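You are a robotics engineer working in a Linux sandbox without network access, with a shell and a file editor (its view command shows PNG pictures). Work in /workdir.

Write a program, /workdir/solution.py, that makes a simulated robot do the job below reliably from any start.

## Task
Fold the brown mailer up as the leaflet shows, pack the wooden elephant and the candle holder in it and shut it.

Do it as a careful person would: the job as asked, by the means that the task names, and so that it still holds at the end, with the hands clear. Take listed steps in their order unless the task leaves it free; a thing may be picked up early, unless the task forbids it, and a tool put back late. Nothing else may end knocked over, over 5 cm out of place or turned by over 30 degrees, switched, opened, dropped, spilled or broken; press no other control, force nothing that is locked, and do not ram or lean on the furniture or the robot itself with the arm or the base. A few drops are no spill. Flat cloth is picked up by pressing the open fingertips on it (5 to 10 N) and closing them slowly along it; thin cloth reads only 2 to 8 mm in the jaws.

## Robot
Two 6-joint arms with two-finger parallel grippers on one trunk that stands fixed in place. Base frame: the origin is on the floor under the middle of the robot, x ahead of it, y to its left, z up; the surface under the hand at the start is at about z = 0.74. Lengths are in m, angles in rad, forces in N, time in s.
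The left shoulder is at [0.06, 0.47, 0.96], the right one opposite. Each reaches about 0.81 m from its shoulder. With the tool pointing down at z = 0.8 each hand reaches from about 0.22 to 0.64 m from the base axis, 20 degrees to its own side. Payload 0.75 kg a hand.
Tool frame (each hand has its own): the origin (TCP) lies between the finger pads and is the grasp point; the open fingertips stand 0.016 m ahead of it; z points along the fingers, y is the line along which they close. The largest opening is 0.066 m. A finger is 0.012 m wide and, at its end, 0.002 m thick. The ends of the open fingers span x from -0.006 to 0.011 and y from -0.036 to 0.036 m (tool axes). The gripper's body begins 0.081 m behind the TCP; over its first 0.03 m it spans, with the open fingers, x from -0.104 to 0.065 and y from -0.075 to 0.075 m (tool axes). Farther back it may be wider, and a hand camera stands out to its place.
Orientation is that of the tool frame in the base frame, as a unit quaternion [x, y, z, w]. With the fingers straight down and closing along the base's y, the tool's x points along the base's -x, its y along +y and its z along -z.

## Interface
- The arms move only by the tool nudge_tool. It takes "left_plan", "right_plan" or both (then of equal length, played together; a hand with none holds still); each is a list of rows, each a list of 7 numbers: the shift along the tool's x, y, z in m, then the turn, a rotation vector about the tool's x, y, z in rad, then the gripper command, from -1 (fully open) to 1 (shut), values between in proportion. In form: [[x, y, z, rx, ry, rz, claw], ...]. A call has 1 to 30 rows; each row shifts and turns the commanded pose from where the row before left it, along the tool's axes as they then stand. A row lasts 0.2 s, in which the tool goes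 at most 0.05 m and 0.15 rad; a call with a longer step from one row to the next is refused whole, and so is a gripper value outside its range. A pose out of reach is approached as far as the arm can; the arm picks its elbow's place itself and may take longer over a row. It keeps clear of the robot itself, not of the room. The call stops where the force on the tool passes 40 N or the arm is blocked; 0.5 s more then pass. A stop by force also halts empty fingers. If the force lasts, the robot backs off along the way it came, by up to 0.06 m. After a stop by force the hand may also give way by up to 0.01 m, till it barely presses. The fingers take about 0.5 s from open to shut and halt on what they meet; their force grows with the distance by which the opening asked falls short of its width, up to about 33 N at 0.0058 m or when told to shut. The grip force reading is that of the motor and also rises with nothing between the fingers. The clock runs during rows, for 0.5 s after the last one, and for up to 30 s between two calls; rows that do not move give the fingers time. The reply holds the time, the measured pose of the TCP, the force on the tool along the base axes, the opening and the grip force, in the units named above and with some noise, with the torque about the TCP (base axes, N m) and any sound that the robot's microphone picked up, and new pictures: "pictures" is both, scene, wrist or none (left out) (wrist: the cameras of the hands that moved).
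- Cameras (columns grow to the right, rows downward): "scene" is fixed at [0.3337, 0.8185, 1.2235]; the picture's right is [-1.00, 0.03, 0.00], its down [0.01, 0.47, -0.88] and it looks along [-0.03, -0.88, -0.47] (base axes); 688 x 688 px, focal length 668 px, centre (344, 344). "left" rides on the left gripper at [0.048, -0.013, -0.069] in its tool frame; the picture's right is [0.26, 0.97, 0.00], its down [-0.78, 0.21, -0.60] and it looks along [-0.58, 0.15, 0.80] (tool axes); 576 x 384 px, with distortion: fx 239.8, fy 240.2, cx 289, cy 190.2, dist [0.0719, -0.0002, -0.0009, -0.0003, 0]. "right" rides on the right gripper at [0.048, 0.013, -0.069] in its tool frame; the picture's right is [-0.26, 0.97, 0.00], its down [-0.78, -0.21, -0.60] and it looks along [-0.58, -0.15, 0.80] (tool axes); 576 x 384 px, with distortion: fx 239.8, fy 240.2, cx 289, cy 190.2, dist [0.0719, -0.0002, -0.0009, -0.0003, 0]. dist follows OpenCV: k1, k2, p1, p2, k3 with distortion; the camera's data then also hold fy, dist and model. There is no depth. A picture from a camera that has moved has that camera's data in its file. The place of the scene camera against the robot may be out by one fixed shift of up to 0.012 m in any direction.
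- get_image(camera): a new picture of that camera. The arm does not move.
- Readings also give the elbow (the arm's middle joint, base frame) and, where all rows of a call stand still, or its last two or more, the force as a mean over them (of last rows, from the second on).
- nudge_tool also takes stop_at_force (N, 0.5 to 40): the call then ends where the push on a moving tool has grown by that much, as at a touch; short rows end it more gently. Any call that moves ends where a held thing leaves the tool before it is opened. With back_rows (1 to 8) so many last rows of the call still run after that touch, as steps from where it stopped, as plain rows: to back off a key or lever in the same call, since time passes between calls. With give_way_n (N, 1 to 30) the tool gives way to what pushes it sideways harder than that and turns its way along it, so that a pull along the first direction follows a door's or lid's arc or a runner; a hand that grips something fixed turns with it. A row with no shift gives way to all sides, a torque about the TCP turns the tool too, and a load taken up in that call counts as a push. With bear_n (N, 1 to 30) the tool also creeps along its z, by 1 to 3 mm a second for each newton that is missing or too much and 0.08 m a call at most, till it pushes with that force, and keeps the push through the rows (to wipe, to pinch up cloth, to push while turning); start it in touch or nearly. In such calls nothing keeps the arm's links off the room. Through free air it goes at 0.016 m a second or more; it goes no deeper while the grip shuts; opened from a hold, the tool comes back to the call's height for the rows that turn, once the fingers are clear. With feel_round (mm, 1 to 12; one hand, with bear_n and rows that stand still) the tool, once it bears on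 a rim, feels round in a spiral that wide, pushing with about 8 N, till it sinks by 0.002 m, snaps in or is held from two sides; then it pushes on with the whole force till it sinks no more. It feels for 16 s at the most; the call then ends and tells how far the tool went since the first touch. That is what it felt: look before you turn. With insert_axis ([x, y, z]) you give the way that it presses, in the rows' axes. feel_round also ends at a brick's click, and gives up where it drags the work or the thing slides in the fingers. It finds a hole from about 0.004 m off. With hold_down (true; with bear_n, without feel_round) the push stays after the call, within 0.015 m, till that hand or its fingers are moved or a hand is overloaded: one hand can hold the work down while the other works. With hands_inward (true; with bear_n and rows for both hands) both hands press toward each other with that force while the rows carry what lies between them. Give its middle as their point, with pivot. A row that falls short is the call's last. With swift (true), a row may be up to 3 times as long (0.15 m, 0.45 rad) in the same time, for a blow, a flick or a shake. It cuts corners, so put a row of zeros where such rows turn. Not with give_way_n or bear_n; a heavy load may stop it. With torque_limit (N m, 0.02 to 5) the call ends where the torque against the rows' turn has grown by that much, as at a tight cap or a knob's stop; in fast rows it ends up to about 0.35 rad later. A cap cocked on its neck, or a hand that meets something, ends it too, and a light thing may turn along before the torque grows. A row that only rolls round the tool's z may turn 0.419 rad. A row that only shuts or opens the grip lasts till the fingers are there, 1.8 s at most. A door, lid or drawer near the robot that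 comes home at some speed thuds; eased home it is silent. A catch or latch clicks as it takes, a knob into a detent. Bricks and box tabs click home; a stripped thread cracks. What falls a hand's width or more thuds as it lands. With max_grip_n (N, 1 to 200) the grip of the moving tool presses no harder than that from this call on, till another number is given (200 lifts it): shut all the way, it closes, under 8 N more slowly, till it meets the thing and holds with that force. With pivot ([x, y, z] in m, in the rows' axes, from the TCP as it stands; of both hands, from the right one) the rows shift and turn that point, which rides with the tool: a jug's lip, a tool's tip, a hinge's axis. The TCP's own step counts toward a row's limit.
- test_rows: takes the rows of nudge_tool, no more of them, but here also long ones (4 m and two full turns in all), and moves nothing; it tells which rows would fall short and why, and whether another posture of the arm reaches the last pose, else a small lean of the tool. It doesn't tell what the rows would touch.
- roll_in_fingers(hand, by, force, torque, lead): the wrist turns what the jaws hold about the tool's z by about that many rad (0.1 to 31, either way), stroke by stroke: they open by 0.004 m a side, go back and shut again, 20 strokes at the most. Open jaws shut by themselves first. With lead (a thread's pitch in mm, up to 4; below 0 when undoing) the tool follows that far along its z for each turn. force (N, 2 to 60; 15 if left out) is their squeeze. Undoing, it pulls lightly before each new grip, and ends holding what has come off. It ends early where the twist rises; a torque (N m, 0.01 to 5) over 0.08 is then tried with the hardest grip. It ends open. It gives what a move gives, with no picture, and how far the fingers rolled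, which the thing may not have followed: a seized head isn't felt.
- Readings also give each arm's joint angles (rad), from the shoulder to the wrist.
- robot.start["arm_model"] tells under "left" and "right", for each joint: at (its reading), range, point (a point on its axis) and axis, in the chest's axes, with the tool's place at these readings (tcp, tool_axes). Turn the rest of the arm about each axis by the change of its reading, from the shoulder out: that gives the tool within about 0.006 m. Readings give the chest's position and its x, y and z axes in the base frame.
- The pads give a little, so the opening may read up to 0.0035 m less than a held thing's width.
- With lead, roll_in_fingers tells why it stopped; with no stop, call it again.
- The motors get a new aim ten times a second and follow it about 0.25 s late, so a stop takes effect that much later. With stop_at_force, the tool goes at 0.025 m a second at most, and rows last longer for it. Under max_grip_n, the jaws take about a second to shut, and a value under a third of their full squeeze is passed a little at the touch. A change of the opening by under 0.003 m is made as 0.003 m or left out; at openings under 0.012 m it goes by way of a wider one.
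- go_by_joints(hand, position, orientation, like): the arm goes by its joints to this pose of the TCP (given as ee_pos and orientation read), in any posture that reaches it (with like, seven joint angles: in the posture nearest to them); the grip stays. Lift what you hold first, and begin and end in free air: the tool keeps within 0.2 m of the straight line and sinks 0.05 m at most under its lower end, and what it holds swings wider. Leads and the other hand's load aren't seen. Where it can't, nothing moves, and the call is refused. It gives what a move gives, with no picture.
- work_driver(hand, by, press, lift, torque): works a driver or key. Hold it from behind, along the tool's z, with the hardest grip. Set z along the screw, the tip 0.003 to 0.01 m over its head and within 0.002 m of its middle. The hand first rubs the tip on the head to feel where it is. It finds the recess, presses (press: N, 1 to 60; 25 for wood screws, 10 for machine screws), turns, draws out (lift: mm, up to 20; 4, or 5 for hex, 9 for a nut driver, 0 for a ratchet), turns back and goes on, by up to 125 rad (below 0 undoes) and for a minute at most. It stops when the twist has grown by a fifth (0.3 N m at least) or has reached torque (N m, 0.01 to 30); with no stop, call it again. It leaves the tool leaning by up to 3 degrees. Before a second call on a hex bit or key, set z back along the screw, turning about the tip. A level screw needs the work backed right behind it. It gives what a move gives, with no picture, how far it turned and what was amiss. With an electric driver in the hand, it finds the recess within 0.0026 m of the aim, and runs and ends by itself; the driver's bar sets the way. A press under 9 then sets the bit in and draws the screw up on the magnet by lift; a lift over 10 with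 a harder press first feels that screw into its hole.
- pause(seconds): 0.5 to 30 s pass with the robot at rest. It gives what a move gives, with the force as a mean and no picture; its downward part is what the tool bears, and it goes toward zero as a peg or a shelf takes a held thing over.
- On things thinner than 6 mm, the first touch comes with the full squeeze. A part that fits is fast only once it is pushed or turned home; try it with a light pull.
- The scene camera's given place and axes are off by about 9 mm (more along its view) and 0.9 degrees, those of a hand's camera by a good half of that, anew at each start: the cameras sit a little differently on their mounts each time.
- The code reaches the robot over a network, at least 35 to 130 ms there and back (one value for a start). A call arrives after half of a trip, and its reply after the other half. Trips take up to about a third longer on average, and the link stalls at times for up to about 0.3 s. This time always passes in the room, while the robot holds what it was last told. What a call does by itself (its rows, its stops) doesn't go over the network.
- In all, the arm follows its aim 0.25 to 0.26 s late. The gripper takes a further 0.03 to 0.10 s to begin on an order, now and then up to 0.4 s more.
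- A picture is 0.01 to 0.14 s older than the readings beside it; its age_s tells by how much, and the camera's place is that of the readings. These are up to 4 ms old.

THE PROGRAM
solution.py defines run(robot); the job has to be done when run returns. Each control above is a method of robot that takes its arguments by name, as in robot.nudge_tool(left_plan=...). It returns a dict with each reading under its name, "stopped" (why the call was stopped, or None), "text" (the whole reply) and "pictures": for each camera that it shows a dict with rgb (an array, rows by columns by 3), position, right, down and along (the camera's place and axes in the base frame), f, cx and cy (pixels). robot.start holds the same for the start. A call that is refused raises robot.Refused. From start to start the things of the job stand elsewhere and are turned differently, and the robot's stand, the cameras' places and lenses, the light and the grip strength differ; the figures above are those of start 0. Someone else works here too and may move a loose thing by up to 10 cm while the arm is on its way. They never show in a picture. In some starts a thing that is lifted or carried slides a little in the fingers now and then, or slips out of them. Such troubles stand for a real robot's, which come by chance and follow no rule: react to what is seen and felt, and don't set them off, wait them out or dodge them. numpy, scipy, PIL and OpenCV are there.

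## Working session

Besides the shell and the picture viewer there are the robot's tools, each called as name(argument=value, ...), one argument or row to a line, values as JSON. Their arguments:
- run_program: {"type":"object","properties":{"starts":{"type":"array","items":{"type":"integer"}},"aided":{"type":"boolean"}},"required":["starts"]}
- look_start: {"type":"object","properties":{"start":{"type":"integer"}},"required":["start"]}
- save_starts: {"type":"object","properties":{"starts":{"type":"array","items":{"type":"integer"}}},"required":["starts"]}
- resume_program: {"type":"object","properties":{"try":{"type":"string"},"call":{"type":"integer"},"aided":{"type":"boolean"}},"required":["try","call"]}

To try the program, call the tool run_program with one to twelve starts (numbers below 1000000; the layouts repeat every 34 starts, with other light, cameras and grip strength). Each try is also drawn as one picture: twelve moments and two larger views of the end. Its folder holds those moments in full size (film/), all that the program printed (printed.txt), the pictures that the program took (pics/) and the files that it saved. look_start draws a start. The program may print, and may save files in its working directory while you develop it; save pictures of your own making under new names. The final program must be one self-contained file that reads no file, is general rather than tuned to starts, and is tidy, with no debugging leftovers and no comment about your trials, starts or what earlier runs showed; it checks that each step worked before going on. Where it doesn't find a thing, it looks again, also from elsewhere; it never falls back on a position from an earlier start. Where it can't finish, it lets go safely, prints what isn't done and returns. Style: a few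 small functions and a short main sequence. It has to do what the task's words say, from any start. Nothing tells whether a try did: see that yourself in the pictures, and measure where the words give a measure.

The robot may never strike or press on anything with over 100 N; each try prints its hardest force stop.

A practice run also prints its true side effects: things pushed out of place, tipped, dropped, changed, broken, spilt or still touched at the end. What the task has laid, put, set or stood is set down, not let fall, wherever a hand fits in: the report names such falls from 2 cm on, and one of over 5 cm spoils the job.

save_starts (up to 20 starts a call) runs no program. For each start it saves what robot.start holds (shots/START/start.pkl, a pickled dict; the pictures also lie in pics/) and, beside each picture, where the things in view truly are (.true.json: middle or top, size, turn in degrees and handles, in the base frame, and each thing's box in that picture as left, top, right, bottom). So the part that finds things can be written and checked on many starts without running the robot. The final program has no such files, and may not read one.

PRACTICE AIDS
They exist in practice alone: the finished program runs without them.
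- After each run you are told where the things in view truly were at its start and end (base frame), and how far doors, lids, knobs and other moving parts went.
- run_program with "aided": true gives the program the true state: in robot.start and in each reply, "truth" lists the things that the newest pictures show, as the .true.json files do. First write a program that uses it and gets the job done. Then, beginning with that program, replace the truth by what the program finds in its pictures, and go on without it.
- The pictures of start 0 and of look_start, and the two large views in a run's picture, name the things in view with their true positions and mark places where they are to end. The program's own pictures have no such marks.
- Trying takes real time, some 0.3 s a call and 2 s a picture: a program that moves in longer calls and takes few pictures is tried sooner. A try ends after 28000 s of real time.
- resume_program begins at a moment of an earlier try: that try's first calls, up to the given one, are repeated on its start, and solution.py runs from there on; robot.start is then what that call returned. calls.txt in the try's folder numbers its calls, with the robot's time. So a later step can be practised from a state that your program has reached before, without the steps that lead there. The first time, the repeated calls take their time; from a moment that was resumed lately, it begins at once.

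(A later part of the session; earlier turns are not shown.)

```bash
cd /workdir; ls runs | tail -20; cat dev/tr.py; cat dev/hook.py; cat dev/extra.txt; cat dev/vislog.py; grep -v 'left the tool' runs/071_start25/out.txt | cut -c1-200 | head -40
```

```text
067_start4
068_start4
069_start4
070_start0
070_start25
070_start7
071_start0
071_start1
071_start10
071_start11
071_start12
071_start13
071_start14
071_start2
071_start25
071_start3
071_start8
071_start9
072_start13
073_start13
import sys,glob,pickle,numpy as np
L=pickle.load(open(glob.glob(f'/workdir/runs/{sys.argv[1]}')[0]+'/log.pkl','rb'))
for r in L:
    if int(sys.argv[2])<=r['n']<=int(sys.argv[3]):
        T={t['name'].replace('brown mailer ',''):t for t in r['reply'].get('truth',[])};t=T.get('brown mailer');R=r['reply']
        print(r['n'],r['tag'],t and ((np.array(t['centre'])*1000).round(),t['yaw']+90,t.get('tilt')),[(k,round(T[k]['now'])) for k in('back wall','lid','tuck flap','left lid wing') if k in T],'L',np.round(R['left_ee_pos'],3),'R',np.round(R['right_ee_pos'],3))

# ======== dev hooks
import pickle,sys,time,base64
np.set_printoptions(precision=4,suppress=True,linewidth=200)
OUT=open('out.txt','w');ALL=open('all.txt','w');LOG=[];DATA=[];T0=time.time()
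def say(*a): _print(*a,file=OUT,flush=True);_print(*a,file=ALL,flush=True)
_print=print
def print(*a): say('>>',*a);_print(*a)
SHORT={'front wall':'F','back wall':'B','left front ear':'lfe','right front ear':'rfe','left back ear':'lbe','right back ear':'rbe','left outer wall':'lo','left wall top':'lt','left inner wall':'li','right outer wall':'ro','right wall top':'rt','right inner wall':'ri','lid':'lid','left lid wing':'lw','right lid wing':'rw','tuck flap':'tk'}
CENTRE={'front wall':(-89.5,0),'back wall':(89.6,0),'lid':(177.4,0),'tuck flap':(261.8,0)}
for s_ in NAME:
    for k_,(u_,v_) in {'outer wall':(0,123.9),'wall top':(0,157.8),'inner wall':(0,191.1),'back ear':(88.3,116),'front ear':(-88.4,116),'lid wing':(178.4,104.4)}.items(): CENTRE[part(s_,k_)]=(u_,v_*s_)
def truth(r): return {t['name'].replace('brown mailer ',''):t for t in r.get('truth',[])}
def true_box(T,fold):
    A=[(0,0,0)] if 'brown mailer' in T else [];B=[T['brown mailer']['centre']] if A else []
    for k,c in CENTRE.items():
        ch=[k]
        while PANELS[ch[-1]].parent!='floor': ch.append(PANELS[ch[-1]].parent)
        if all(x in T for x in ch): A.append(on_panel(fold,k,(*c,0))/1000);B.append(T[k]['centre'])
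    if len(A)<3: return np.array([*T['brown mailer']['centre'][:2],rad(T['brown mailer']['yaw']+90)])
    A=np.array(A)[:,:2]@[1,1j];B=np.array(B)[:,:2]@[1,1j];a=np.angle(((B-B.mean())*np.conj(A-A.mean())).sum());t=B.mean()-A.mean()*np.exp(1j*a);return np.array([t.real,t.imag,a])
def mine(g,p):
    x,y,a=g.warp;q=rz(a)[:2,:2]@(np.array(p[:2])-[.33,0])+[.33+x,y];return np.r_[q,p[2]+a] if len(p)>2 else q
_call=Rig.call
def call(g,tool,**kw):
    g.n=getattr(g,'n',0)+1;g.reply={k:v for k,v in g.reply.items() if k!='truth'}
    f=sys._getframe(1)
    while f.f_code.co_filename!=call.__code__.co_filename or f.f_code.co_name in('play','move','go','braced','jump','park','travel','grip','wait','shoot','shoot_from','<lambda>'): f=f.f_back
    tag=f'{f.f_code.co_name}:{f.f_lineno}'
    try: why=_call(g,tool,**kw)
    except g.robot.Refused as e: _print(f'#{g.n} {tag} refused',str(e)[:100],file=ALL);raise
    r=g.reply;o=f'#{g.n} {tag}';big=0
    if tool=='get_image':
        g.seen=getattr(g,'seen',{});g.seen.update(truth(r))
    else:
        for s,a in g.arm.items():
            if a.name+'_plan' in kw:
                e=(true_pose(s,a.read_joints(r)+a.offset,a.seat)[0]-a.way.p)*1000;big=max(big,abs(e).max()*(len(kw[a.name+'_plan'])<30))
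                o+=f" |{a.name[0]} e{e.round().astype(int)} F{np.round(r[a.name+'_wrist_force']).astype(int)} w{g.opening(s):.0f}"
        x=[l[:100] for l in r['text'].split('\n') if not l.startswith(('time','left_','right_','chest','left joints','right joints','stop'))]
        T=truth(r);now={SHORT[k]:round(T[k]['now']) for k in SHORT if k in T};old=getattr(g,'told',{});ch={k:v for k,v in now.items() if abs(v-old.get(k,0))>2};g.told=dict(old,**ch)
        o+=' '+why[:110]+' '.join(x)+' || '+' '.join(f'{k}={v}' for k,v in ch.items())
        say(o) if why or x or big>12 else _print(o,file=ALL,flush=True)
    LOG.append(dict(n=g.n,tag=tag,time=r.get('time'),reply={k:v for k,v in r.items() if k not in('pictures','text')}))
    return why
Rig.call=call
def keep(g,what):
    if LOG: LOG[-1]['state']=pickle.dumps({k:({s:dict(a.__dict__,way=tuple(a.way)) for s,a in v.items()} if k=='arm' else v) for k,v in g.__dict__.items() if k not in('robot','reply','shots','taken')})
def foldline(f,old={}): return ' '.join(f'{SHORT[k]}={v:.0f}' for k,v in f.items() if abs(v-old.get(k,0))>2)
_run=run
def run(robot):
    try:
        if STATE:
            g=Rig(robot);d=pickle.loads(base64.b64decode(STATE))
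            for s,a in d.pop('arm').items(): g.arm[s].__dict__.update(a,way=Way(*a['way']))
            g.__dict__.update(d);main(g)
        else: _run(robot)
    except Exception as e:
        import traceback; say(repr(e),[f.name+':'+str(f.lineno) for f in traceback.extract_tb(e.__traceback__)])
    say('real time %.0f'%(time.time()-T0),'sim',[r['time'] for r in LOG if r['time']][-1:]);pickle.dump(LOG,open('log.pkl','wb'));pickle.dump(DATA,open('data.pkl','wb'))
dev/vislog.py
_init=Shot.__init__;TAKEN=[]
def init(s,g,side):
    _init(s,g,side);lens=g.reply['pictures'][NAME.get(side,'scene')];d={k:v for k,v in s.__dict__.items() if k in('C','R','q','eye','side')};d['lens']={k:v for k,v in lens.items() if k!='rgb'};d['sum']=int(lens['rgb'][::16,::16].sum());TAKEN.append(d);s.d=d;s.g=g
Shot.__init__=init
_survey,_look,_sight,_fit=survey,look,sight,fit_edges;Q=[]
def fit_edges(*a):
    Q.append(_fit(*a));return Q[-1]
def survey(g):
    g.seen=truth(g.reply);TAKEN.clear();Q.clear();g.warp=np.zeros(3)
    try: _survey(g)
    finally:
        T=dict(g.seen);DATA.append(dict(kind='survey',shots=list(TAKEN),T=T,n=g.n))
        if T: box0=true_box(T,g.fold);g.warp=np.r_[0,0,g.box[2]-box0[2]];g.warp[:2]=g.box[:2]-mine(g,box0)[:2]
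        say('cal',np.round(Q,2),(g.box*[1000,1000,57.3]).round(1),'warp',(g.warp*[1000,1000,57.3]).round(1),*[np.degrees(g.arm[s].offset).round(1) for s in NAME]);keep(g,'cal')
def look(g,expected=None):
    g.seen={};TAKEN.clear();Q.clear();box,old=g.box,dict(g.fold)
    try: _look(g,expected)
    finally:
        T=dict(g.seen);w=expected or {};tf={**g.fold,**{k:T[k]['now'] for k in HINGES if k in T}}
        DATA.append(dict(kind='look',shots=list(TAKEN),T=T,n=g.n,watched=w,prior=(box,old),post=(g.box,dict(g.fold)),holder=g.holder))
        e=((g.box-mine(g,true_box(T,tf)))*[1000,1000,57.3]).round().astype(int) if 'brown mailer' in T else ''
        say(f'#{g.n} look','q'+','.join('%.0f'%(q*100) for q in Q),*(g.box*[1000,1000,57.3]).round().astype(int),f'E{e}' if len(e) and abs(e).max()>1 else '','tilt %d'%T['brown mailer']['tilt'] if T.get('brown mailer',{}).get('tilt',0)>1 else '',
            *[f'{SHORT[k]}={v:.0f}'+(f'/{tf[k]:.0f}' if abs(v-tf[k])>2.5 else '') for k,v in g.fold.items() if abs(v-tf[k])>6 or k in w and(abs(v-old[k])>2 or k==next(iter(w)))]);keep(g,'look')
def sight(shot,thing,least=.5):
    r=_sight(shot,thing,least);g=shot.g;t=getattr(g,'seen',{}).get(thing.name);DATA.append(dict(kind='thing',name=thing.name,shots=[shot.d],T=dict(getattr(g,'seen',{})),n=g.n,least=least))
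    e=None if r is None or not t else np.r_[(r[0]-mine(g,t['centre'][:2]))*1000,(thing is ELEPHANT)*((r[1]-t['yaw']+90)%180-90)].round()
    bad=least>.3 and (r is None or e is not None and abs(e).max()>6)
    (say if bad else lambda *a:_print(*a,file=ALL))(f'#{g.n} sight',thing.name[:6],shot.side,r and r[0].round(3),'err',e);return r
cal [0.99] [370.4  52.2  34.1] warp [ 4.1 -3.5 -0.5] [ 0.   0.5 -0.4  1.7 -2.   2.1] [-0.6  0.4 -0.8  0.2  1.9 -2.6]
#95 look q98 370 53 34  
#126 look q99 370 53 34  
#154 look q97 315 1 6  
#177 look q97 255 -1 1  
#185 prise:869 |l e[-1  3  1] F[-3  2  1] w66 |r e[-3  6  5] F[4 4 3] w0 stopped in row 24 (left hand): the force on the tool passed its limit at 40 N (the readings are from after the || lw=15
>> lift a wing: stopped in row 24 (left hand): the force on the tool passed its limit at 40 N (the readings are from after the stop); the commanded pose is now the measured one
#204 look q99 225 9 -6   lw=15
#208 pinned:763 |r e[ 0  2 74] F[1 2 3] w0 right hand out of reach, approached as far as the arm can: row 1 (row 1: the arm would meet the robo || 
#213 raise_back:899 |l e[0 0 0] F[ 5 -3 -8] w66 heard: thud, thud || 
#217 pinned:765 |r e[ 3 13 92] F[ 1  0 -5] w0  || 
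#243 look q0,0,0,2 -42 383 55 E[-326  383   55] tilt 10 B=38 lw=20
>> Not done: find the mailer, and all that follows it.
real time 588 sim [331.6]
```

```bash
cd /workdir; grep -v 'left the tool' runs/071_start13/out.txt | cut -c1-200 | head -40; echo; grep -v 'left the tool' runs/071_start14/out.txt | cut -c1-200 | head -40
```

```text
cal [0.98] [292.8  60.5  33.5] warp [ 4.5 -2.9 -0. ] [-0.8 -0.1 -0.3  2.4 -0.2 -2.1] [ 0.9  0.1  0.1 -2.8 -2.1 -2.1]
#92 look q99 293 61 33  
#123 look q99 293 61 34  
#150 look q96 263 2 6  
#173 look q99 256 -1 1  
#196 look q98 257 0 1   lw=23
#221 look q97 257 -1 1   B=47
#244 look q95 314 -1 1  
#251 crease_back:915 |l e[33 -5 39] F[16  9 31] w0  || B=57 tk=-4
#255 pinned:765 |r e[ 2  3 23] F[-1  1 -6] w66  || 
#267 look q80 232 -25 23   B=46 tk=-1/-35
#274 crease_back:915 |l e[17 -1 28] F[ 3 15 24] w0 left hand out of reach, approached as far as the arm can: row 28 (row 28: the arm would meet the rob || B=140 lbe=-6 rbe=-6 lid=-15 lw=-19
#304 look q42,40,82 233 -25 23   F=-6/-0 B=80 lbe=29/-6 rbe=-7 ri=7/0
>> slide the blank into place: it found no way there; nothing moved
#326 look q81 233 -25 23   F=-6/-0 lbe=29/-6 ri=7/0
>> slide the blank into place: it found no way there; nothing moved
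#347 look q81 233 -25 23   F=-6/-0 lbe=29/-6 ri=7/0
>> slide the blank into place: it found no way there; nothing moved
#368 look q82 233 -25 23   F=-6/-0 lbe=29/-6 ri=7/0
>> slide the blank into place: it found no way there; nothing moved
#389 look q81 233 -25 23   F=-6/-0 lbe=29/-6 ri=7/0
>> Not done: slide the blank into place, and all that follows it.
real time 936 sim [573.2]

cal [0.98] [ 320.7 -106.8    7.9] warp [ 1.7  1.2 -0.1] [ 1.1  0.1 -0.4 -3.7 -0.2 -2.2] [-0.2  0.3  0.1  0.5 -0.5 -3.2]
#92 look q98 320 -107 8  
#111 pick:1065 |l e[ 3 -1 12] F[-6  6 20] w66  || 
#112 pick:1066 |l e[ -2 -10  13] F[-4  4  0] w0 stopped in row 2 (left hand): the force on the tool passed its limit at 40 N (the readings are from after the  || 
>> set the wooden elephant aside: stopped in row 2 (left hand): the force on the tool passed its limit at 40 N (the readings are from after the stop); the commanded pose is now the measured one
#127 look q99 320 -107 8  
#155 look q99 320 -107 8  
#183 look q99 264 -9 4  
#206 look q99 254 2 0  
#229 look q100 255 4 0   lw=18
#254 look q94 255 3 -1   B=47
#277 look q94 316 0 -1  
#282 crease_back:914 stopped (right hand): the force on the tool passed its limit at 45 N (the readings are from after the stop); t || 
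>> crease the back wall: stopped (right hand): the force on the tool passed its limit at 45 N (the readings are from after the stop); the commanded pose is now the measured one
#300 look q94 317 0 -1   B=44
#304 crease_back:914 stopped (right hand): the force on the tool passed its limit at 40 N (the readings are from after the stop); t || 
>> crease the back wall: stopped (right hand): the force on the tool passed its limit at 40 N (the readings are from after the stop); the commanded pose is now the measured one
#322 look q94 318 0 -1   B=44
#325 pinned:763 |r e[-2  1  6] F[-1  0  3] w66 stopped in row 8 (right hand): the force on the tool passed its limit at 40 N (the readings are from after the || 
>> crease the back wall: stopped in row 8 (right hand): the force on the tool passed its limit at 40 N (the readings are from after the stop); the commanded pose is now the measured one
#338 look q94 319 -1 0   B=44
#342 crease_back:914 stopped (right hand): the force on the tool passed its limit at 40 N (the readings are from after the stop); t || 
>> crease the back wall: stopped (right hand): the force on the tool passed its limit at 40 N (the readings are from after the stop); the commanded pose is now the measured one
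#360 look q93 319 -2 0   B=43
>> Not done: crease the back wall, and all that follows it.
real time 845 sim [541.2]
```

```bash
cd /workdir; python dev/tr.py 071_start25 177 190 | cut -c1-220; sed -n '/^#177/,/^#190/p' runs/071_start25/all.txt | cut -c1-200; echo; python dev/tr.py 071_start13 244 258 | cut -c1-220;  sed -n '/^#244/,/^#258/p' runs/071_start13/all.txt | cut -c1-200
```

```text
177 look:682 (array([252.,   1., 742.]), 2.0, 0) [('left lid wing', 0)] L [0.319 0.311 1.043] R [ 0.326 -0.296  1.043]
178 pinned:762 (array([252.,   1., 742.]), 2.0, 0) [('back wall', 0), ('left lid wing', 0)] L [0.319 0.311 1.043] R [ 0.356 -0.182  1.12 ]
179 pinned:762 (array([252.,   1., 742.]), 2.0, 0) [('back wall', 0), ('lid', 0), ('tuck flap', 0), ('left lid wing', 0)] L [0.319 0.311 1.043] R [ 0.44  -0.052  0.842]
180 pinned:762 (array([252.,   1., 742.]), 2.0, 0) [('back wall', 0), ('lid', 0), ('tuck flap', 0), ('left lid wing', 0)] L [0.318 0.31  1.043] R [ 0.442 -0.05   0.842]
181 pinned:763 (array([253.,   2., 742.]), 2.0, 0) [('back wall', 0), ('lid', 0), ('tuck flap', 0), ('left lid wing', 0)] L [0.318 0.311 1.044] R [ 0.439 -0.051  0.761]
182 prise:866 (array([253.,   2., 742.]), 2.0, 0) [('back wall', 0), ('lid', 0), ('tuck flap', 0), ('left lid wing', 0)] L [0.347 0.275 1.058] R [ 0.439 -0.051  0.761]
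183 prise:866 (array([253.,   2., 742.]), 2.0, 0) [('back wall', 0), ('lid', 0), ('tuck flap', 0), ('left lid wing', 0)] L [0.441 0.13  0.831] R [ 0.439 -0.051  0.761]
184 prise:867 (array([253.,   2., 742.]), 2.0, 0) [('back wall', 0), ('lid', 0), ('tuck flap', 0), ('left lid wing', 0)] L [0.44  0.115 0.76 ] R [ 0.439 -0.051  0.761]
185 prise:869 (array([221.,  11., 742.]), -5.0, 0) [('back wall', 0), ('lid', 0), ('tuck flap', 1), ('left lid wing', 15)] L [0.441 0.101 0.795] R [ 0.436 -0.047  0.761]
186 withdraw:848 (array([221.,  11., 742.]), -5.0, 0) [('back wall', 0), ('lid', 0), ('tuck flap', 1), ('left lid wing', 15)] L [0.442 0.101 0.795] R [ 0.436 -0.047  0.761]
187 withdraw:848 (array([222.,  11., 742.]), -5.0, 0) [('back wall', 0), ('lid', 0), ('tuck flap', 1), ('left lid wing', 15)] L [0.44  0.116 0.872] R [ 0.436 -0.047  0.761]
188 withdraw:848 (array([222.,  11., 742.]), -5.0, 0) [('back wall', 0), ('lid', 0), ('tuck flap', 1), ('left lid wing', 15)] L [0.441 0.118 0.912] R [ 0.436 -0.047  0.762]
189 withdraw:850 (array([222.,  11., 742.]), -5.0, 0) [('back wall', 0), ('lid', 0), ('tuck flap', 1), ('left lid wing', 15)] L [0.309 0.301 1.043] R [ 0.436 -0.048  0.762]
190 withdraw:848 (array([222.,  11., 742.]), -5.0, 0) [('back wall', 0), ('lid', 0), ('tuck flap', 1), ('left lid wing', 15)] L [0.308 0.302 1.043] R [ 0.439 -0.05   0.762]
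#177 look:682  || 
#177 look q97 255 -1 1  
#178 pinned:762  || 
#179 pinned:762  || 
#180 pinned:762 |r e[2 2 0] F[-7 -6  2] w0  || 
#181 pinned:763 |r e[0 2 4] F[-4 -5 22] w0  || 
#182 prise:866  || 
#183 prise:866  || 
#184 prise:867 |l e[-1  2  1] F[-5 22 13] w66 |r e[0 2 4] F[ -2 -15  25] w0  || 
#185 prise:869 |l e[-1  3  1] F[-3  2  1] w66 |r e[-3  6  5] F[4 4 3] w0 stopped in row 24 (left hand): the force on the tool passed its limit at 40 N (the readings are from after the || lw=15
>> lift a wing: stopped in row 24 (left hand): the force on the tool passed its limit at 40 N (the readings are from after the stop); the commanded pose is now the measured one
#186 withdraw:848 |l e[0 0 0] F[-2  2  0] w66  || 
#187 withdraw:848 |l e[-1  3 -2] F[-1  0 -5] w66  || 
#188 withdraw:848 |l e[-1  6 -3] F[ 0  0 -5] w66  || 
#189 withdraw:850  || 
#190 withdraw:848 |r e[ 3 -3  1] F[ 2  3 -1] w10  || 

244 look:682 (array([309.,   1., 742.]), 1.0, 0) [('left lid wing', 24)] L [0.323 0.308 1.041] R [ 0.314 -0.301  1.045]
245 pinned:762 (array([309.,   1., 742.]), 1.0, 0) [('back wall', 43), ('lid', 0), ('tuck flap', 0), ('left lid wing', 24)] L [0.322 0.309 1.041] R [ 0.378 -0.159  1.215]
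246 pinned:762 (array([309.,   1., 742.]), 1.0, 0) [('back wall', 43), ('lid', 0), ('tuck flap', 0)] L [0.322 0.309 1.041] R [ 0.324 -0.168  0.843]
247 pinned:763 (array([310.,   3., 742.]), 1.0, 0) [('back wall', 43), ('lid', 0)] L [0.322 0.309 1.041] R [ 0.32  -0.173  0.758]
248 crease_back:914 (array([311.,   3., 742.]), 1.0, 0) [('back wall', 43), ('lid', 0)] L [0.193 0.158 1.189] R [ 0.32  -0.173  0.759]
249 crease_back:914 (array([311.,   3., 742.]), 1.0, 0) [('left lid wing', 24)] L [0.459 0.203 0.804] R [ 0.32  -0.173  0.759]
250 crease_back:914 (array([311.,   3., 742.]), 1.0, 0) [('left lid wing', 24)] L [0.461 0.203 0.804] R [ 0.32  -0.173  0.759]
251 crease_back:915 (array([227., -22., 742.]), 23.0, 0) [('back wall', 57), ('lid', 3), ('tuck flap', -4), ('left lid wing', 24)] L [0.348 0.071 0.8  ] R [ 0.319 -0.173  0.76 ]
252 crease_back:916 (array([227., -22., 742.]), 23.0, 0) [('back wall', 58), ('lid', 4), ('tuck flap', -12), ('left lid wing', 24)] L [0.348 0.071 0.799] R [ 0.319 -0.173  0.759]
253 crease_back:917 (array([228., -23., 742.]), 23.0, 0) [('back wall', 47), ('lid', 1), ('tuck flap', -35), ('left lid wing', 24)] L [0.399 0.204 0.839] R [ 0.32  -0.173  0.759]
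254 crease_back:918 (array([228., -23., 742.]), 23.0, 0) [('back wall', 47), ('lid', 1), ('tuck flap', -35)] L [0.174 0.18  1.161] R [ 0.32  -0.173  0.759]
255 pinned:765 (array([229., -23., 742.]), 23.0, 0) [('back wall', 46), ('lid', 1), ('tuck flap', -35), ('left lid wing', 24)] L [0.174 0.18  1.161] R [ 0.324 -0.165  0.864]
256 pinned:766 (array([229., -23., 742.]), 23.0, 0) [('lid', 1), ('tuck flap', -35), ('left lid wing', 24)] L [0.173 0.18  1.161] R [ 0.379 -0.156  1.208]
257 look:682 (array([229., -23., 742.]), 23.0, 0) [('back wall', 46), ('lid', 1), ('tuck flap', -35), ('left lid wing', 24)] L [0.32  0.308 1.038] R [ 0.38  -0.156  1.211]
258 look:682 (array([229., -23., 742.]), 23.0, 0) [('back wall', 46), ('lid', 1), ('tuck flap', -35), ('left lid wing', 24)] L [0.325 0.147 0.962] R [ 0.38  -0.157  1.211]
#244 look:682  || 
#244 look q95 314 -1 1  
#245 pinned:762  || 
#246 pinned:762  || 
#247 pinned:763 |r e[-1 -1  6] F[-11 -11  37] w66  || 
#248 crease_back:914  || 
#249 crease_back:914  || 
#250 crease_back:914 |l e[ 0  0 -1] F[-8  1  5] w0  || 
#251 crease_back:915 |l e[33 -5 39] F[16  9 31] w0  || B=57 tk=-4
#252 crease_back:916  || lid=4 tk=-12
#253 crease_back:917 |l e[1 1 2] F[10 -3 -7] w0  || B=47 lid=1 tk=-35
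#254 crease_back:918  || 
#255 pinned:765 |r e[ 2  3 23] F[-1  1 -6] w66  || 
#256 pinned:766  || 
#257 look:682  || 
#258 look:682  || 
```

```bash
cd /workdir; cat dev/things.py; python dev/things.py 071 | cut -c1-220 | head -50
```

```text
import sys,glob,pickle,numpy as np
for d in sorted(glob.glob(f'/workdir/runs/{sys.argv[1]}*')):
    L=pickle.load(open(d+'/log.pkl','rb'));print(d[-7:],end=': ')
    for name in 'candle holder','wooden elephant':
        last=None;print('|',name[:1],end=' ')
        for r in L:
            for t in r['reply'].get('truth',[]):
                if t['name']==name:
                    p=np.r_[np.array(t['centre'])*1000,t['yaw']]
                    if last is None or np.abs(p-last)[:3].max()>4 and p[2]<760: print(f"#{r['n']}{r['tag'].split(':')[0][:4]}(%.0f %.0f %.0f°%s)"%(p[0],p[1],p[3],' tilt%d'%t['tilt'] if t.get('tilt',0)>3 else ''),end=' ');last=p
    print()
_start0: | c #1surv(346 -295 -88°) #79set_(309 -444 -88°) #573pack(395 -19 51°) #620hold(375 -23 51°) #677fold(374 -28 51°) #724shut(378 -35 50°) #727shut(383 -33 50°) #728shut(377 -33 51°) | w #1surv(362 354 130°) #110s
_start1: | c #1surv(335 -319 -91°) #79set_(316 -449 -92°) #612pack(315 -450 -94°) #613pack(319 -429 -84°) #643pack(403 -21 53°) #691hold(382 -24 56°) #703fold(382 -19 58°) #735hold(380 -26 56°) #760look(380 -31 56°) #794
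start10: | c #1surv(398 -348 -94°) #79set_(318 -445 -94°) #587pick(287 -517 -22°) #617pack(398 -23 116°) #665hold(379 -22 117°) #677fold(379 -16 119°) #709hold(376 -22 118°) #739fold(377 -31 115°) #768shut(383 -34 116°) 
start11: | c #1surv(381 -321 -85°) #79set_(317 -446 -85°) #569pick(288 -492 -78°) #599pack(405 -22 60°) #647hold(381 -23 63°) #659fold(382 -16 65°) #690hold(379 -21 63°) #703fold(380 -26 63°) #721fold(382 -31 61°) #750sh
start12: | c #1surv(306 -282 -96°) #82set_(308 -451 -96°) #560pack(396 -25 44°) #610hold(377 -31 44°) #622fold(379 -25 47°) #654hold(375 -33 45°) #684fold(375 -40 43°) #715shut(380 -45 45°) | w #1surv(295 397 111°) #591p
start13: | c #1surv(349 -239 -123°) #79set_(308 -450 -124°) | w #1surv(381 389 78°) #110set_(306 452 79°) 
start14: | c #1surv(444 -320 -113°) #79set_(310 -450 -114°) | w #1surv(407 196 -47°) #111pick(395 139 -57°) #112pick(407 146 -56°) #143set_(313 450 -56°) 
_start2: | c #1surv(331 -235 -82°) #79set_(308 -450 -81°) #587pick(337 -540 -82°) #620pack(401 -26 56°) #670hold(378 -30 57°) #682fold(379 -25 59°) #714hold(376 -32 57°) #732look(377 -37 56°) #773shut(380 -44 56°) | w #1
start25: | c #1surv(383 -206 -73°) #82set_(312 -448 -72°) | w #1surv(399 365 -127°) #113set_(307 451 -128°) 
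_start3: | c #1surv(359 -317 -75°) #79set_(316 -452 -72°) #596pack(400 -25 70°) #643hold(384 -30 71°) #697fold(383 -35 72°) #718fold(386 -41 69°) #751shut(391 -42 69°) #753shut(386 -42 70°) | w #1surv(370 319 -83°) #110s
_start8: | c #1surv(328 -244 -83°) #79set_(309 -454 -84°) #546pack(398 -27 54°) #625hold(377 -31 56°) #637fold(378 -25 58°) #669hold(377 -35 57°) #699fold(378 -41 55°) #729shut(382 -47 56°) | w #1surv(306 400 175°) #576p
_start9: | c #1surv(324 -265 -71°) #79set_(316 -449 -71°) #596pack(405 -28 64°) #669hold(379 -28 69°) #681fold(380 -22 71°) #714hold(378 -30 70°) #752fold(380 -36 68°) #781shut(383 -41 69°) | w #1surv(350 362 122°) #110s
```

View /workdir/start0/pics/000_scene.png

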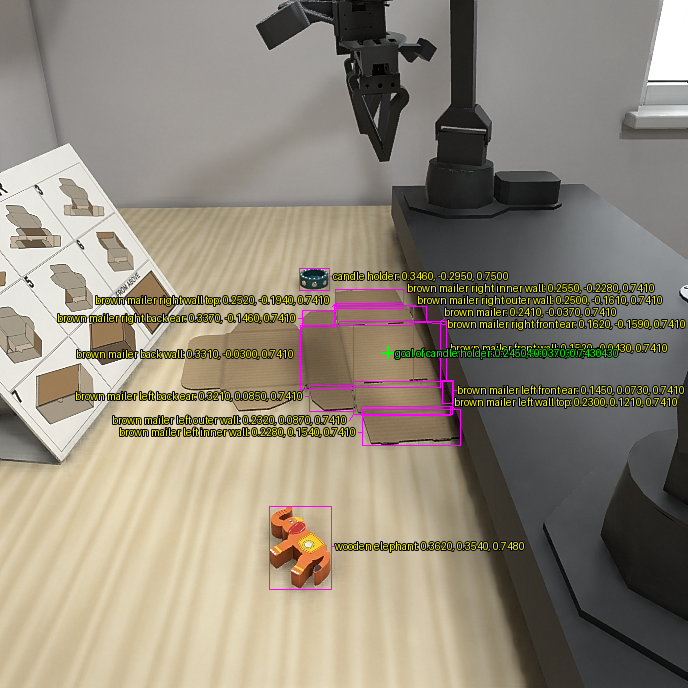

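```bash
cd /workdir; sed -n '1,/def paneldist/p' dev/check.py; sed -n '/def paneldist/,$p' dev/check.py | head -30; cat dev/bench.py; cat dev/data.py
```

```text
from scipy.spatial import cKDTree
def boxpts(x0,x1,y0,y1,z0,z1,d=7):
    a=[np.linspace(l,h,max(2,int((h-l)/d)+1)) for l,h in((x0,x1),(y0,y1),(z0,z1))];P=np.stack(np.meshgrid(*a,indexing='ij'),-1).reshape(-1,3)
    return P[(np.isclose(P,[x0,y0,z0])|np.isclose(P,[x1,y1,z1])).any(1)]
def fingerpts():
    S=np.array([(16,-4,9,0,2),(-34,-21,15,4,22),(-54,-28,29,6,27),(-81,-22,30,8,27)]);P=[]
    for z in np.r_[np.arange(16,-30,-3),np.arange(-30,-82,-5)]:
        x0,x1,y0,y1=[np.interp(-z,-S[:,0],S[:,i]) for i in(1,2,3,4)];P.append(boxpts(x0,x1,y0,y1,z,z,4))
    P=np.unique(np.vstack(P),axis=0);return P
FING=fingerpts()
PARTS={'rail':boxpts(-22,30,-77,77,-108,-81),'bigcam':boxpts(-115,-62,-22,22,-150,-100),'neck':boxpts(-62,-30,-10,10,-140,-115),'wrist':boxpts(-40,20,-30,30,-200,-108)}
def handpts(h,q,claw,f=None):
    p,R,pts,ax=fk(h,q,True);o=33*(1-claw)/2;s=-SIDE[h]
    L=dict(PARTS,cam=boxpts(40,68,13*s-14,13*s+14,-95,-66));F=np.vstack([FING+[0,o,0],(FING+[0,o,0])*[1,-1,1]])
    L['tip']=F[F[:,2]>4];L['finger']=F[F[:,2]<=4]
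    W={k:p*1000+v@R.T for k,v in L.items()}
    e,w=pts[2]*1000,pts[4]*1000;d=unit(w-e);a=unit(np.cross(d,UP));b=np.cross(d,a)
    W['arm']=np.array([e+(w-e)*t+30*(a*np.cos(c)+b*np.sin(c)) for t in np.linspace(0,1.05,25) for c in np.arange(0,6.2,.6)])
    return W
def paneldist(P,poly):
def paneldist(P,poly):
    poly=np.array(poly,float);a=poly;b=np.roll(poly,-1,0);d=b-a;r=P[:,None,:2]-a
    t=np.clip((r*d).sum(2)/((d*d).sum(1)+1e-9),0,1);e=np.linalg.norm(r-t[...,None]*d,axis=2).min(1)
    cr=((a[:,1]>P[:,1:2])!=(b[:,1]>P[:,1:2]))&(P[:,0:1]<a[:,0]+d[:,0]*(P[:,1:2]-a[:,1])/(d[:,1]+1e-9));e[cr.sum(1)%2==1]=0
    return np.hypot(e,np.maximum(abs(P[:,2])-1.5,0))
def draw(W,T,box,tag):
    ims=[]
    for M in(np.array([[0,-1,0],[-1,0,0]]),np.array([[0,-1,0],[0,0,-1]]),np.array([[1,0,0],[0,0,-1]])):
        im=np.full((330,400,3),255,np.uint8);o=np.array([200,165 if M[1,0] else 300]);px=lambda P:(P@M.T*.75+o).astype(np.int32)
        for h,c in(('left',(0,0,200)),('right',(200,0,0))):
            P=px((np.vstack(list(W[h].values()))-[box[0]*1000,box[1]*1000,740])@rz(box[2]));P=P[(P>=0).all(1)&(P<[400,330]).all(1)];im[P[:,1],P[:,0]]=c
        for k,(R,t) in T.items(): cv2.polylines(im,[px(np.c_[PANELS[k][3],np.zeros(len(PANELS[k][3]))]@R.T+t)],True,(0,110,0),1)
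        x=175-box[0]*1000;cv2.polylines(im,[px(np.array([(x-200,300,90),(x,300,90),(x,-300,90),(x,-300,50),(x-200,-300,50)]))],False,(90,90,90))
        ims.append(im)
    im=np.hstack(ims);cv2.putText(im,tag,(3,14),0,.5,(0,0,0));return im
prev={};shots=[];want=sys.argv[1:];last={}
for n,(tag,paths,box,fold) in enumerate(f.frames):
    m=max(map(len,paths.values()));worst={}
    key=tag.split()[0] if tag else ''
    for i in sorted(set([*range(0,m,2),m-1])):
        fo=fold[min(len(fold)-1,int(round((i+1)/m*len(fold)-1)))] if isinstance(fold,list) else {k:prev.get(k,0)+(fold[k]-prev.get(k,0))*(i+1)/m for k in fold}
        T=placed(fo);W={h:handpts(h,*paths[h][min(i,len(paths[h])-1)]) for h in HANDS}
        def note(k,d,lim):
            if d<lim and d<worst.get(k,(99,))[0]: worst[k]=(d,i)
        for h in HANDS:
            q=paths[h][min(i,len(paths[h])-1)][0];note(f'{h[0]}.limit',np.degrees(margin(q)),6);note(f'{h[0]}.elbow',np.degrees(q[2]-BEND),22)
            w=paths[h][min(i,len(paths[h])-1)]
            if len(w)>2 and np.any(w[2]):
                for part,P in handpts(h,q+jac(h,q)[:3].T@w[2]/GAIN,w[1]).items(): note(f'{h[0]}.{part}/cmdplat',np.hypot(np.maximum(P[:,0]-175,0),np.maximum(P[:,2]-830,0)).min(),10)
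            for part,P in W[h].items():
# bench.py runs : every look with its own expectation, and with that of the next step (which has not happened)
exec(open('/workdir/dev/feat.py').read().replace("if __name__=='__main__':\n  ims","if 0:\n  ims"))
def margin(shots,box,fold,h,t):
    A=np.arange(-40,MOST.get(h,131),5);sc=np.array([match(shots,box,{**fold,h:a}) for a in A]);far=abs(A-t)>20
    return '%s:%.0f@%d'%(SHORT[h],match(shots,box,fold)-sc[far].max(),A[far][sc[far].argmax()])
for run in sys.argv[1].split(','):
    C=list(cases(run));print('==',run);out=[];E=[]
    for i,(g,e,tb,tf,before) in enumerate(C):
        if len(sys.argv)>2 and not int(sys.argv[2])<=e['n']<=int(sys.argv[3]): continue
        shots=[mkshot(g,d) for d in e['shots']][:2];w=e['watched'];o=''
        g.locked={k:0 for sd in NAME if before[part(sd,INNER)]>80 for k in(FRONT,BACK,*[part(sd,x) for x in(OUTER,TOP,INNER,FRONT_EAR,BACK_EAR)])}
        nxt=C[i+1][1]['watched'] if i+1<len(C) else {}
        for name,ex,old in ('',w,before),('NOT',nxt,tf):
            if name and not ex: continue
            g.box,g.fold=e['prior'][0],{k:v+np.random.default_rng(i).normal()*1.5*(abs(v)>5 and k not in g.locked) for k,v in old.items()};q=fit_mailer(g,shots,g.box,ex);eb=(g.box-tb)*[1000,1000,57.3]
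            bad=[f"{SHORT[k]}{'*'*(k in ex)}={g.fold[k]:.0f}/{tf[k]:.0f}" for k in HINGES if abs(g.fold[k]-tf[k])>(3.5 if k in ex else 5) and k in e['T']]
            if not name: E.append(eb)
            if bad or q<.75 or abs(eb).max()>2.5: o+=f' {name}[q{q:.2f} {eb.round(1)} '+' '.join(bad)+']'
            if ex and next(iter(ex)) not in g.locked:
                m=margin(shots,g.box,g.fold,next(iter(ex)),tf[next(iter(ex))])
                if float(m.split(':')[1].split('@')[0])<150: o+=' '+name+m
        if o: print(e['n'],o)
    print('box rms',np.sqrt(np.mean(np.square(E),0)))
# loads a run's data.pkl and attaches the pictures
import sys,os,pickle,json,glob,numpy as np
os.chdir('/workdir');exec(''.join(open(f'src/{f}.py').read() for f in('a_rig','b_model','c_vision','d_steps')))
np.set_printoptions(precision=2,suppress=True,linewidth=200)
_h=open('dev/hook.py').read();exec(_h[_h.index('SHORT='):_h.index('_call=Rig')]);exec(_h[_h.index('def foldline'):_h.index('_run=run')])
def load(run):
    d=sorted(glob.glob(f'runs/{run}*'))[0];D=pickle.load(open(d+'/data.pkl','rb'));c=f'/tmp/{run}.idx'
    if not os.path.exists(c): pickle.dump({int(cv2.imread(f)[::16,::16].sum()):f for f in glob.glob(d+'/pics/*.png')},open(c,'wb'))
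    idx=pickle.load(open(c,'rb'))
    for e in D:
        for s in e['shots']: s['file']=idx.get(s['sum'])
    return D
import time
class G: pass
def fake(cal=None):
    g=G();g.arm={}
    for i,s in enumerate(NAME):
        a=Arm.__new__(Arm);a.side=s;a.offset,a.seat,a.mount=np.zeros((3,6));a.gap=66;a.q=np.zeros(6);a.way=Way(0,0,0,0);g.arm[s]=a
    g.fold=dict.fromkeys(HINGES,0.);g.locked={};return g
def mkshot(g,d,rgb=None):
    s=Shot.__new__(Shot);lens=d['lens'];s.side=d['side'];s.K=np.array([[lens['f'],0,lens['cx']-.5],[0,lens.get('fy',lens['f']),lens['cy']-.5],[0,0,1]]);s.C,s.R=d['C'],d['R'];s.file=d.get('file')
    if s.side: s.q,s.eye=d['q'],d['eye'];s.mount_on(g.arm[s.side].errors())
    s.rgb=cv2.undistort(cv2.imread(d['file'])[...,::-1].copy() if rgb is None else rgb,s.K,np.array(lens.get('dist',np.zeros(5)),float));s.read(s.rgb);return s
def overlay(s,box,fold,k=1.,mode=0):
    im=s.rgb[...,::-1].copy() if not mode else cv2.cvtColor((s.card*100+128).astype('u1'),cv2.COLOR_GRAY2BGR);im=cv2.resize(im,None,fx=k,fy=k,interpolation=cv2.INTER_CUBIC)
    _,_,px,n,inner=edges(s,posed(box,folded(fold)))
    for p,i in zip(px,inner): cv2.circle(im,tuple(((p+.5)*k*16-8).astype(int)),12,(255,60,0) if i else (0,0,255),-1,shift=4)
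    return im
def sheet(ims,cols,name='pics/a.png'):
    ims=list(ims)
    while len(ims)%cols: ims.append(ims[0]*0)
    cv2.imwrite(name,np.vstack([np.hstack(ims[i:i+cols]) for i in range(0,len(ims),cols)]))
```

```bash
cd /workdir; for r in 072 073; do echo == $r; cut -c1-200 runs/${r}_start13/all.txt | head -40; done; cat runs/071_start13/calls.txt | sed -n '245,255p' | cut -c1-250; ls runs/071_start13 runs/071_start13/film
```

```text
== 072
#245 pinned:762  || 
#246 pinned:762  || 
#247 pinned:763 |r e[-1 -1  6] F[-10  -9  36] w66  || 
#248 crease_back:914 stopped (right hand): the force on the tool passed its limit at 40 N (the readings are from after the stop); t || 
Blocked('stopped (right hand): the force on the tool passed its limit at 40 N (the readings are from after the stop); the commanded pose is now the measured one') ['run:1338', 'main:1379', 'crease_bac
real time 547 sim [339.6]
== 073
#245 pinned:778  || 
#246 pinned:778  || 
#247 bear_down:764 |r e[1 1 6] F[-6 -8 18] w66  || 
#248 bear_down:768 |r e[0 0 0] F[4 8 9] w66  || 
#249 crease_back:930  || 
#250 crease_back:930  || 
#251 crease_back:930 |l e[-1  0 -1] F[-8  1  5] w0  || 
#252 crease_back:931 |l e[150  59  42] F[-9  4  5] w0  || 
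0 (array([0.31 , 0.001, 0.742]), 1.0) [43, 0, 0, 24] [0.461 0.129 0.803] [-9.  4.  5.] [ 2.  7. 11.]
#253 crease_back:931 |l e[130   7  62] F[10 -5 -6] w0  || B=52
3 (array([0.31 , 0.001, 0.745]), 1.0) [52, 0, 0, 24] [0.44  0.078 0.823] [10. -5. -6.] [ 1.  6. 12.]
#254 crease_back:931 |l e[106   8  74] F[ 0  1 -4] w0  || B=65
6 (array([0.31 , 0.001, 0.742]), 1.0) [65, 1, 0, 24] [0.417 0.08  0.834] [-0.  1. -4.] [-0.  7. 12.]
#255 crease_back:931 |l e[80  7 80] F[-8  5  4] w0  || B=78
9 (array([0.309, 0.001, 0.742]), 1.0) [78, 2, 0, 24] [0.392 0.08  0.84 ] [-8.  5.  4.] [ 1.  5. 13.]
#256 crease_back:931 |l e[57  6 73] F[12 -5 -6] w0  || B=90
12 (array([0.309, 0.001, 0.742]), 1.0) [90, 2, 0, 24] [0.369 0.079 0.833] [12. -5. -6.] [ 1.  6. 13.]
#257 crease_back:931 |l e[37  4 65] F[12 -5  0] w0  || B=104
15 (array([0.309, 0.001, 0.742]), 1.0) [104, 3, 24] [0.35  0.079 0.825] [12. -5.  0.] [ 1.  5. 12.]
#258 crease_back:931 |l e[23  2 52] F[11 -5 -4] w0  || B=118
18 (array([0.309, 0.001, 0.742]), 1.0) [118, 3, 24] [0.336 0.078 0.812] [11. -5. -4.] [ 0.  6. 12.]
#259 crease_back:931 |l e[13  0 36] F[ 9 -5 -3] w0  || B=134
21 (array([0.309, 0.001, 0.742]), 1.0) [134, 2, 24] [0.328 0.076 0.797] [ 9. -5. -3.] [-0.  6. 13.]
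#260 crease_back:931 |l e[13 -4 27] F[ 9 -1 17] w0  || B=140 lbe=-4 rbe=-4
24 (array([0.309, 0.001, 0.741]), 1.0) [140, 2, 24] [0.328 0.073 0.788] [ 9. -1. 17.] [ 1.  7. 11.]
#261 crease_back:931 |l e[14 -5 23] F[ 8  0 20] w0  || B=143 lbe=-11 rbe=-11
27 (array([0.309, 0.001, 0.741]), 1.0) [143, 2, 24] [0.329 0.071 0.784] [ 8.  0. 20.] [ 0.  6. 12.]
#262 crease_back:932  || B=152 lbe=-42 rbe=-42
#263 crease_back:933 |l e[ -73 -130  -46] F[-6  4  4] w0  || B=138 lbe=-18 rbe=-18
0 (array([0.308, 0.001, 0.742]), 1.0) [138, 2, 24] [0.327 0.078 0.791] [-6.  4.  4.] [-0.  5. 13.]
#264 crease_back:933 |l e[ -66 -128  -30] F[-7  5  4] w0  || B=123
3 (array([0.308, 0.001, 0.742]), 2.0) [123, 2, 24] [0.333 0.078 0.806] [-7.  5.  4.] [-0.  5. 13.]
#265 crease_back:933 |l e[ -52 -126  -17] F[-9  4  4] w0  || B=107
6 (array([0.308, 0.001, 0.742]), 2.0) [107, 2, 24] [0.347 0.08  0.819] [-9.  4.  4.] [-1.  5. 12.]
#266 crease_back:933 |l e[ -32 -124   -7] F[-10   5   4] w0  || B=92
9 (array([0.308, 0.001, 0.742]), 2.0) [92, 2, 0, 24] [0.366 0.08  0.829] [-10.   5.   4.] [-0.  6. 12.]
#267 crease_back:933 |l e[  -7 -125    2] F[10 -5 -6] w0  || B=88
12 (array([0.308, 0.001, 0.742]), 2.0) [88, 2, 0, 24] [0.39  0.079 0.838] [10. -5. -6.] [-0.  6. 12.]
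#268 crease_back:933 |l e[  2 -75   2] F[ 9 -5 -7] w0  || 
15 (array([0.308, 0.001, 0.742]), 2.0) [88, 2, 24] [0.399 0.128 0.838] [ 9. -5. -7.] [-0.  5. 12.]
245 335.2 s go_by_joints
246 336.6 s go_by_joints
247 338.8 s nudge_tool
248 343.1 s go_by_joints
249 345.3 s go_by_joints
250 346.8 s nudge_tool
251 353.2 s nudge_tool
252 359.7 s pause
253 364.7 s nudge_tool
254 366.7 s go_by_joints
255 368.5 s nudge_tool
runs/071_start13:
all.txt
calls.txt
data.pkl
film
film.png
log.pkl
out.txt
pics
printed.txt
solution.py

runs/071_start13/film:
00_0s.png
01_25s.png
02_56s.png
03_85s.png
04_109s.png
05_138s.png
06_182s.png
07_225s.png
08_281s.png
09_353s.png
10_489s.png
11_573s.png
```

```bash
cd /workdir; for r in 0 9 12; do grep ' look ' runs/071_start$r/out.txt | sed 's/ look / /; s/  */ /g' | tr '\n' ';' ; echo; echo; done
```

```text
#92 q99 242 -44 4 ;#123 q99 242 -43 4 ;#151 q99 256 -1 0 ;#174 q98 257 1 0 lw=22;#199 q96 257 1 0 B=47;#222 q94 316 -1 -1 ;#245 q97 315 0 0 B=89 lbe=-22 rbe=-23;#268 q96 376 0 0 ;#291 q96 376 1 0 lfe=25;#321 q96 377 3 0 F=53 lfe=29;#333 q97 388 2 1 F=82;#349 q97 388 2 1 B=77 rbe=102;#365 q98 388 3 1 rfe=87;#377 q97 392 2 0 F=54;#389 q99 395 5 0 E[2 0 0] F=90;#405 q97 395 5 0 E[2 0 0] B=65 lbe=101;#421 q98 395 5 0 E[2 0 0] lfe=87;#435 q97 396 5 0 E[2 0 0] B=89 lw=-4;#453 q93 396 3 0 E[2 0 0] lo=49 lt=47;#477 q94 397 3 -1 E[2 1 0] lo=83 lt=97/88 li=89/92;#490 q93 395 3 -1 F=90;#503 q96 396 3 -1 F=90;#521 q93 395 5 0 ro=50 rt=53;#545 q90 397 6 1 ro=82 rt=97/87 ri=90;#558 q88 396 6 1 F=90;#586 q86 395 5 1 ;#614 q87 394 8 1 ;#627 q85 374 3 0 F=90;#645 q85 372 4 0 rw=88;#658 q87 372 4 0 F=90;#671 q88 373 1 1 E[2 1 0] F=90;#689 q82 375 -3 1 tk=59;#708 q84 376 -5 0 lw=89/93;#721 q90 374 -4 0 F=90;#748 q90 375 -8 1 lid=87/92 tk=80/88;

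#92 q92 261 6 36 ;#123 q94 261 6 36 ;#151 q99 254 -3 5 ;#174 q99 254 2 0 ;#197 q98 255 2 0 lw=19;#222 q96 255 2 -1 B=47;#245 q97 315 1 0 ;#268 q98 316 2 -1 B=89 lbe=-24 rbe=-24;#291 q97 375 1 0 ;#314 q95 375 1 0 lfe=20;#344 q97 377 2 -3 F=50 lfe=27;#356 q95 390 1 -3 F=80;#372 q96 390 1 -3 B=77 rbe=102;#388 q95 390 1 -3 rfe=85;#400 q97 395 1 -4 F=50;#412 q98 410 2 -4 F=84;#428 q97 410 2 -5 E[2 0 0] B=65 lbe=100;#444 q97 410 2 -5 lfe=85;#458 q97 409 2 -5 B=89 lw=-2;#476 q92 402 -2 -5 lo=49 lt=44;#500 q91 404 0 -5 lo=89 lt=90/87 li=97/92;#513 q96 403 -1 -5 F=90;#526 q96 403 -1 -6 F=90;#544 q88 404 0 -5 ro=51 rt=50;#568 q91 405 1 -5 ro=82/90 rt=97/88 ri=89;#581 q90 405 1 -5 F=90;#609 q90 404 0 -5 ;#635 q91 404 0 -5 ;#663 q90 403 1 -5 ;#676 q82 375 2 0 F=90;#695 q85 374 6 1 rw=91;#708 q87 374 5 0 F=90;#721 q88 375 -1 0 F=90;#747 q38,38,69 374 -4 0 tk=62;#765 q87 375 -6 0 lw=88/92;#778 q89 375 -6 0 F=90;#805 q90 375 -10 1 lid=86/92 tk=80/88;

#95 q99 312 74 18 ;#128 q98 263 3 4 ;#151 q99 264 4 5 lw=16;#176 q96 264 4 4 B=47;#199 q97 315 0 1 ;#225 q97 315 1 1 B=88 lbe=-21 rbe=-22/-19;#248 q98 374 0 0 ;#271 q96 374 2 1 lfe=22;#301 q97 375 5 0 F=54 lfe=25;#313 q97 386 2 0 F=82;#329 q97 386 2 1 B=75 rbe=102;#345 q97 386 3 1 rfe=86;#357 q97 390 3 0 F=54;#369 q96 394 5 0 E[2 1 0] F=89;#385 q96 394 5 0 B=64 lbe=101;#401 q96 394 5 0 E[2 1 0] lfe=85;#415 q96 394 5 0 B=88 lw=-3;#441 q49,49,74 393 2 -1 lo=50 lt=32 li=20/2;#464 q94 395 2 -1 lo=82 lt=98/87 li=89/92;#477 q94 394 2 -1 F=90;#490 q95 394 1 -1 F=90;#508 q89 397 2 -1 ro=50 rt=50;#532 q91 397 3 0 rfe=83/90 ro=82 rt=98/88 ri=89/92;#545 q93 396 6 0 F=90;#573 q92 396 5 0 ;#604 q93 394 9 -1 ;#617 q84 375 2 0 F=90;#635 q88 373 4 0 rw=90;#648 q90 373 4 0 F=90;#661 q90 374 -1 1 F=90;#679 q86 375 -3 1 E[1 2 0] tk=61;#698 q87 374 -4 0 lw=87/91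;#711 q91 374 -5 0 F=90;#738 q87 376 -10 1 lid=85/92 tk=80/88;
```

```bash
cd /workdir; cat dev/feat.py | head -30; cat dev/one.py; grep -h 'q[0-9]*,' runs/07[01]*/out.txt | cut -c1-150; grep -H ' q[67][0-9] ' runs/07[01]*/out.txt | cut -c1-150
```

```text
exec(open('/workdir/dev/one.py').read().replace("if __name__=='__main__':\n    ims","if 0:\n    ims"))
def cases(run):
    c=f'/tmp/{run}.cal'
    D=load(run)
    if not os.path.exists(c): g,q=calibrated(D);pickle.dump(([g.arm[s].errors() for s in NAME],g.warp),open(c,'wb'))
    g=fake();er,g.warp=pickle.load(open(c,'rb'))
    for s,x in zip(NAME,er): g.arm[s].recalibrate(x)
    last=dict(g.fold)
    for e in D:
        if e['kind']=='look':
            before=dict(last);last.update({k:e['T'][k]['now'] if k in e['T'] else e['post'][1][k] if k in e['watched'] else last[k] for k in HINGES})
            if 'brown mailer' in e['T']: yield g,e,mine(g,true_box(e['T'],last)),dict(last),before
def mask_of(s,box,fold):
    pose=posed(box,folded(fold));m=np.zeros(s.red.shape,'u1')
    for p,R,t in zip(PANELS.values(),*pose): cv2.fillPoly(m,[s.project(np.c_[p.outline,0*p.outline[:,0]]@R.T/1000+t).round().astype('i4')],1)
    return m
if __name__=='__main__':
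  ims=[]
  for run in sys.argv[1].split(','):
    X=[];Y=[]
    for g,e,box,fold,_ in cases(run):
        for d in e['shots'][:2]:
            s=mkshot(g,d);m=mask_of(s,box,fold);log=np.log(cv2.GaussianBlur(s.rgb.astype('f4'),(0,0),.8)+4);gb=log[...,1]-log[...,2]
            tab=(s.known>0)&(abs(s.red)<.02)&(s.light>-.3)&s.on_table;gb-=np.median(gb[tab])
            x=s.cast(np.dstack(np.mgrid[:384,:576][::-1]),0)[...,0]
            ins=(cv2.erode(m,np.ones((7,7)))>0)&(s.known>0);out=(cv2.dilate(m,np.ones((9,9)))==0)&(cv2.dilate(m,np.ones((61,61)))>0)&(s.known>0)&s.on_table&(x<.52)&(x>.2)
            for k,y in (ins,1),(out,0): F=np.c_[s.red[k],gb[k],s.light[k]][::11];X.append(F);Y.append(np.full(len(F),y))
    X=np.vstack(X);Y=np.concatenate(Y);row=[]
    for i,j,r in (0,1,[[-.1,.3],[-.2,.4]]),(0,2,[[-.1,.3],[-1.7,.3]]),(1,2,[[-.2,.4],[-1.7,.3]]):
        im=np.zeros((300,400,3),'u1')
# one.py run n hinge : score curves and overlay at the truth
exec(open('/workdir/dev/evalv.py').read().replace("__name__=='__main__'","0"))
def at(run,n):
    D=load(run);g,q=calibrated(D);last=dict(g.fold)
    for e in D:
        if e['kind']=='look':
            last.update({k:e['T'][k]['now'] if k in e['T'] else e['post'][1][k] if k in e['watched'] else last[k] for k in HINGES})
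            if e['n']==n: return g,[mkshot(g,d) for d in e['shots'] if d['side']],mine(g,true_box(e['T'],last)),dict(last),e
if __name__=='__main__':
    ims=[]
    for a in sys.argv[1:]:
        run,n=a.split(':');g,shots,box,fold,e=at(run,int(n))
        ims+=[overlay(s,box,fold,.85,m) for s in shots[:2] for m in (0,1)]
    sheet(ims,4)
#389 look q47,44,90 377 3 -4   B=20 tk=-6/0 rbe=100 ri=8/0
#441 look q49,49,74 393 2 -1   lo=50 lt=32 li=20/2
#304 look q42,40,82 233 -25 23   F=-6/-0 B=80 lbe=29/-6 rbe=-7 ri=7/0
#471 look q46,46,73 398 0 0   lbe=82/95 lo=48 lt=33 li=21/2
#243 look q0,0,0,2 -42 383 55 E[-326  383   55] tilt 10 B=38 lw=20
#747 look q38,38,69 374 -4 0   tk=62
runs/070_start25/out.txt:#399 look q60 378 11 -3 E[-4  2 -1]  F=61/52 B=31/20 lid=15/32 lbe=-17/-2 rbe=-9/101 rw=4/15
runs/070_start7/out.txt:#643 look q77 375 3 1 E[-1 -3  1]  rw=89
runs/070_start7/out.txt:#705 look q78 376 -2 -1 E[-1  2  0]  lw=89
```

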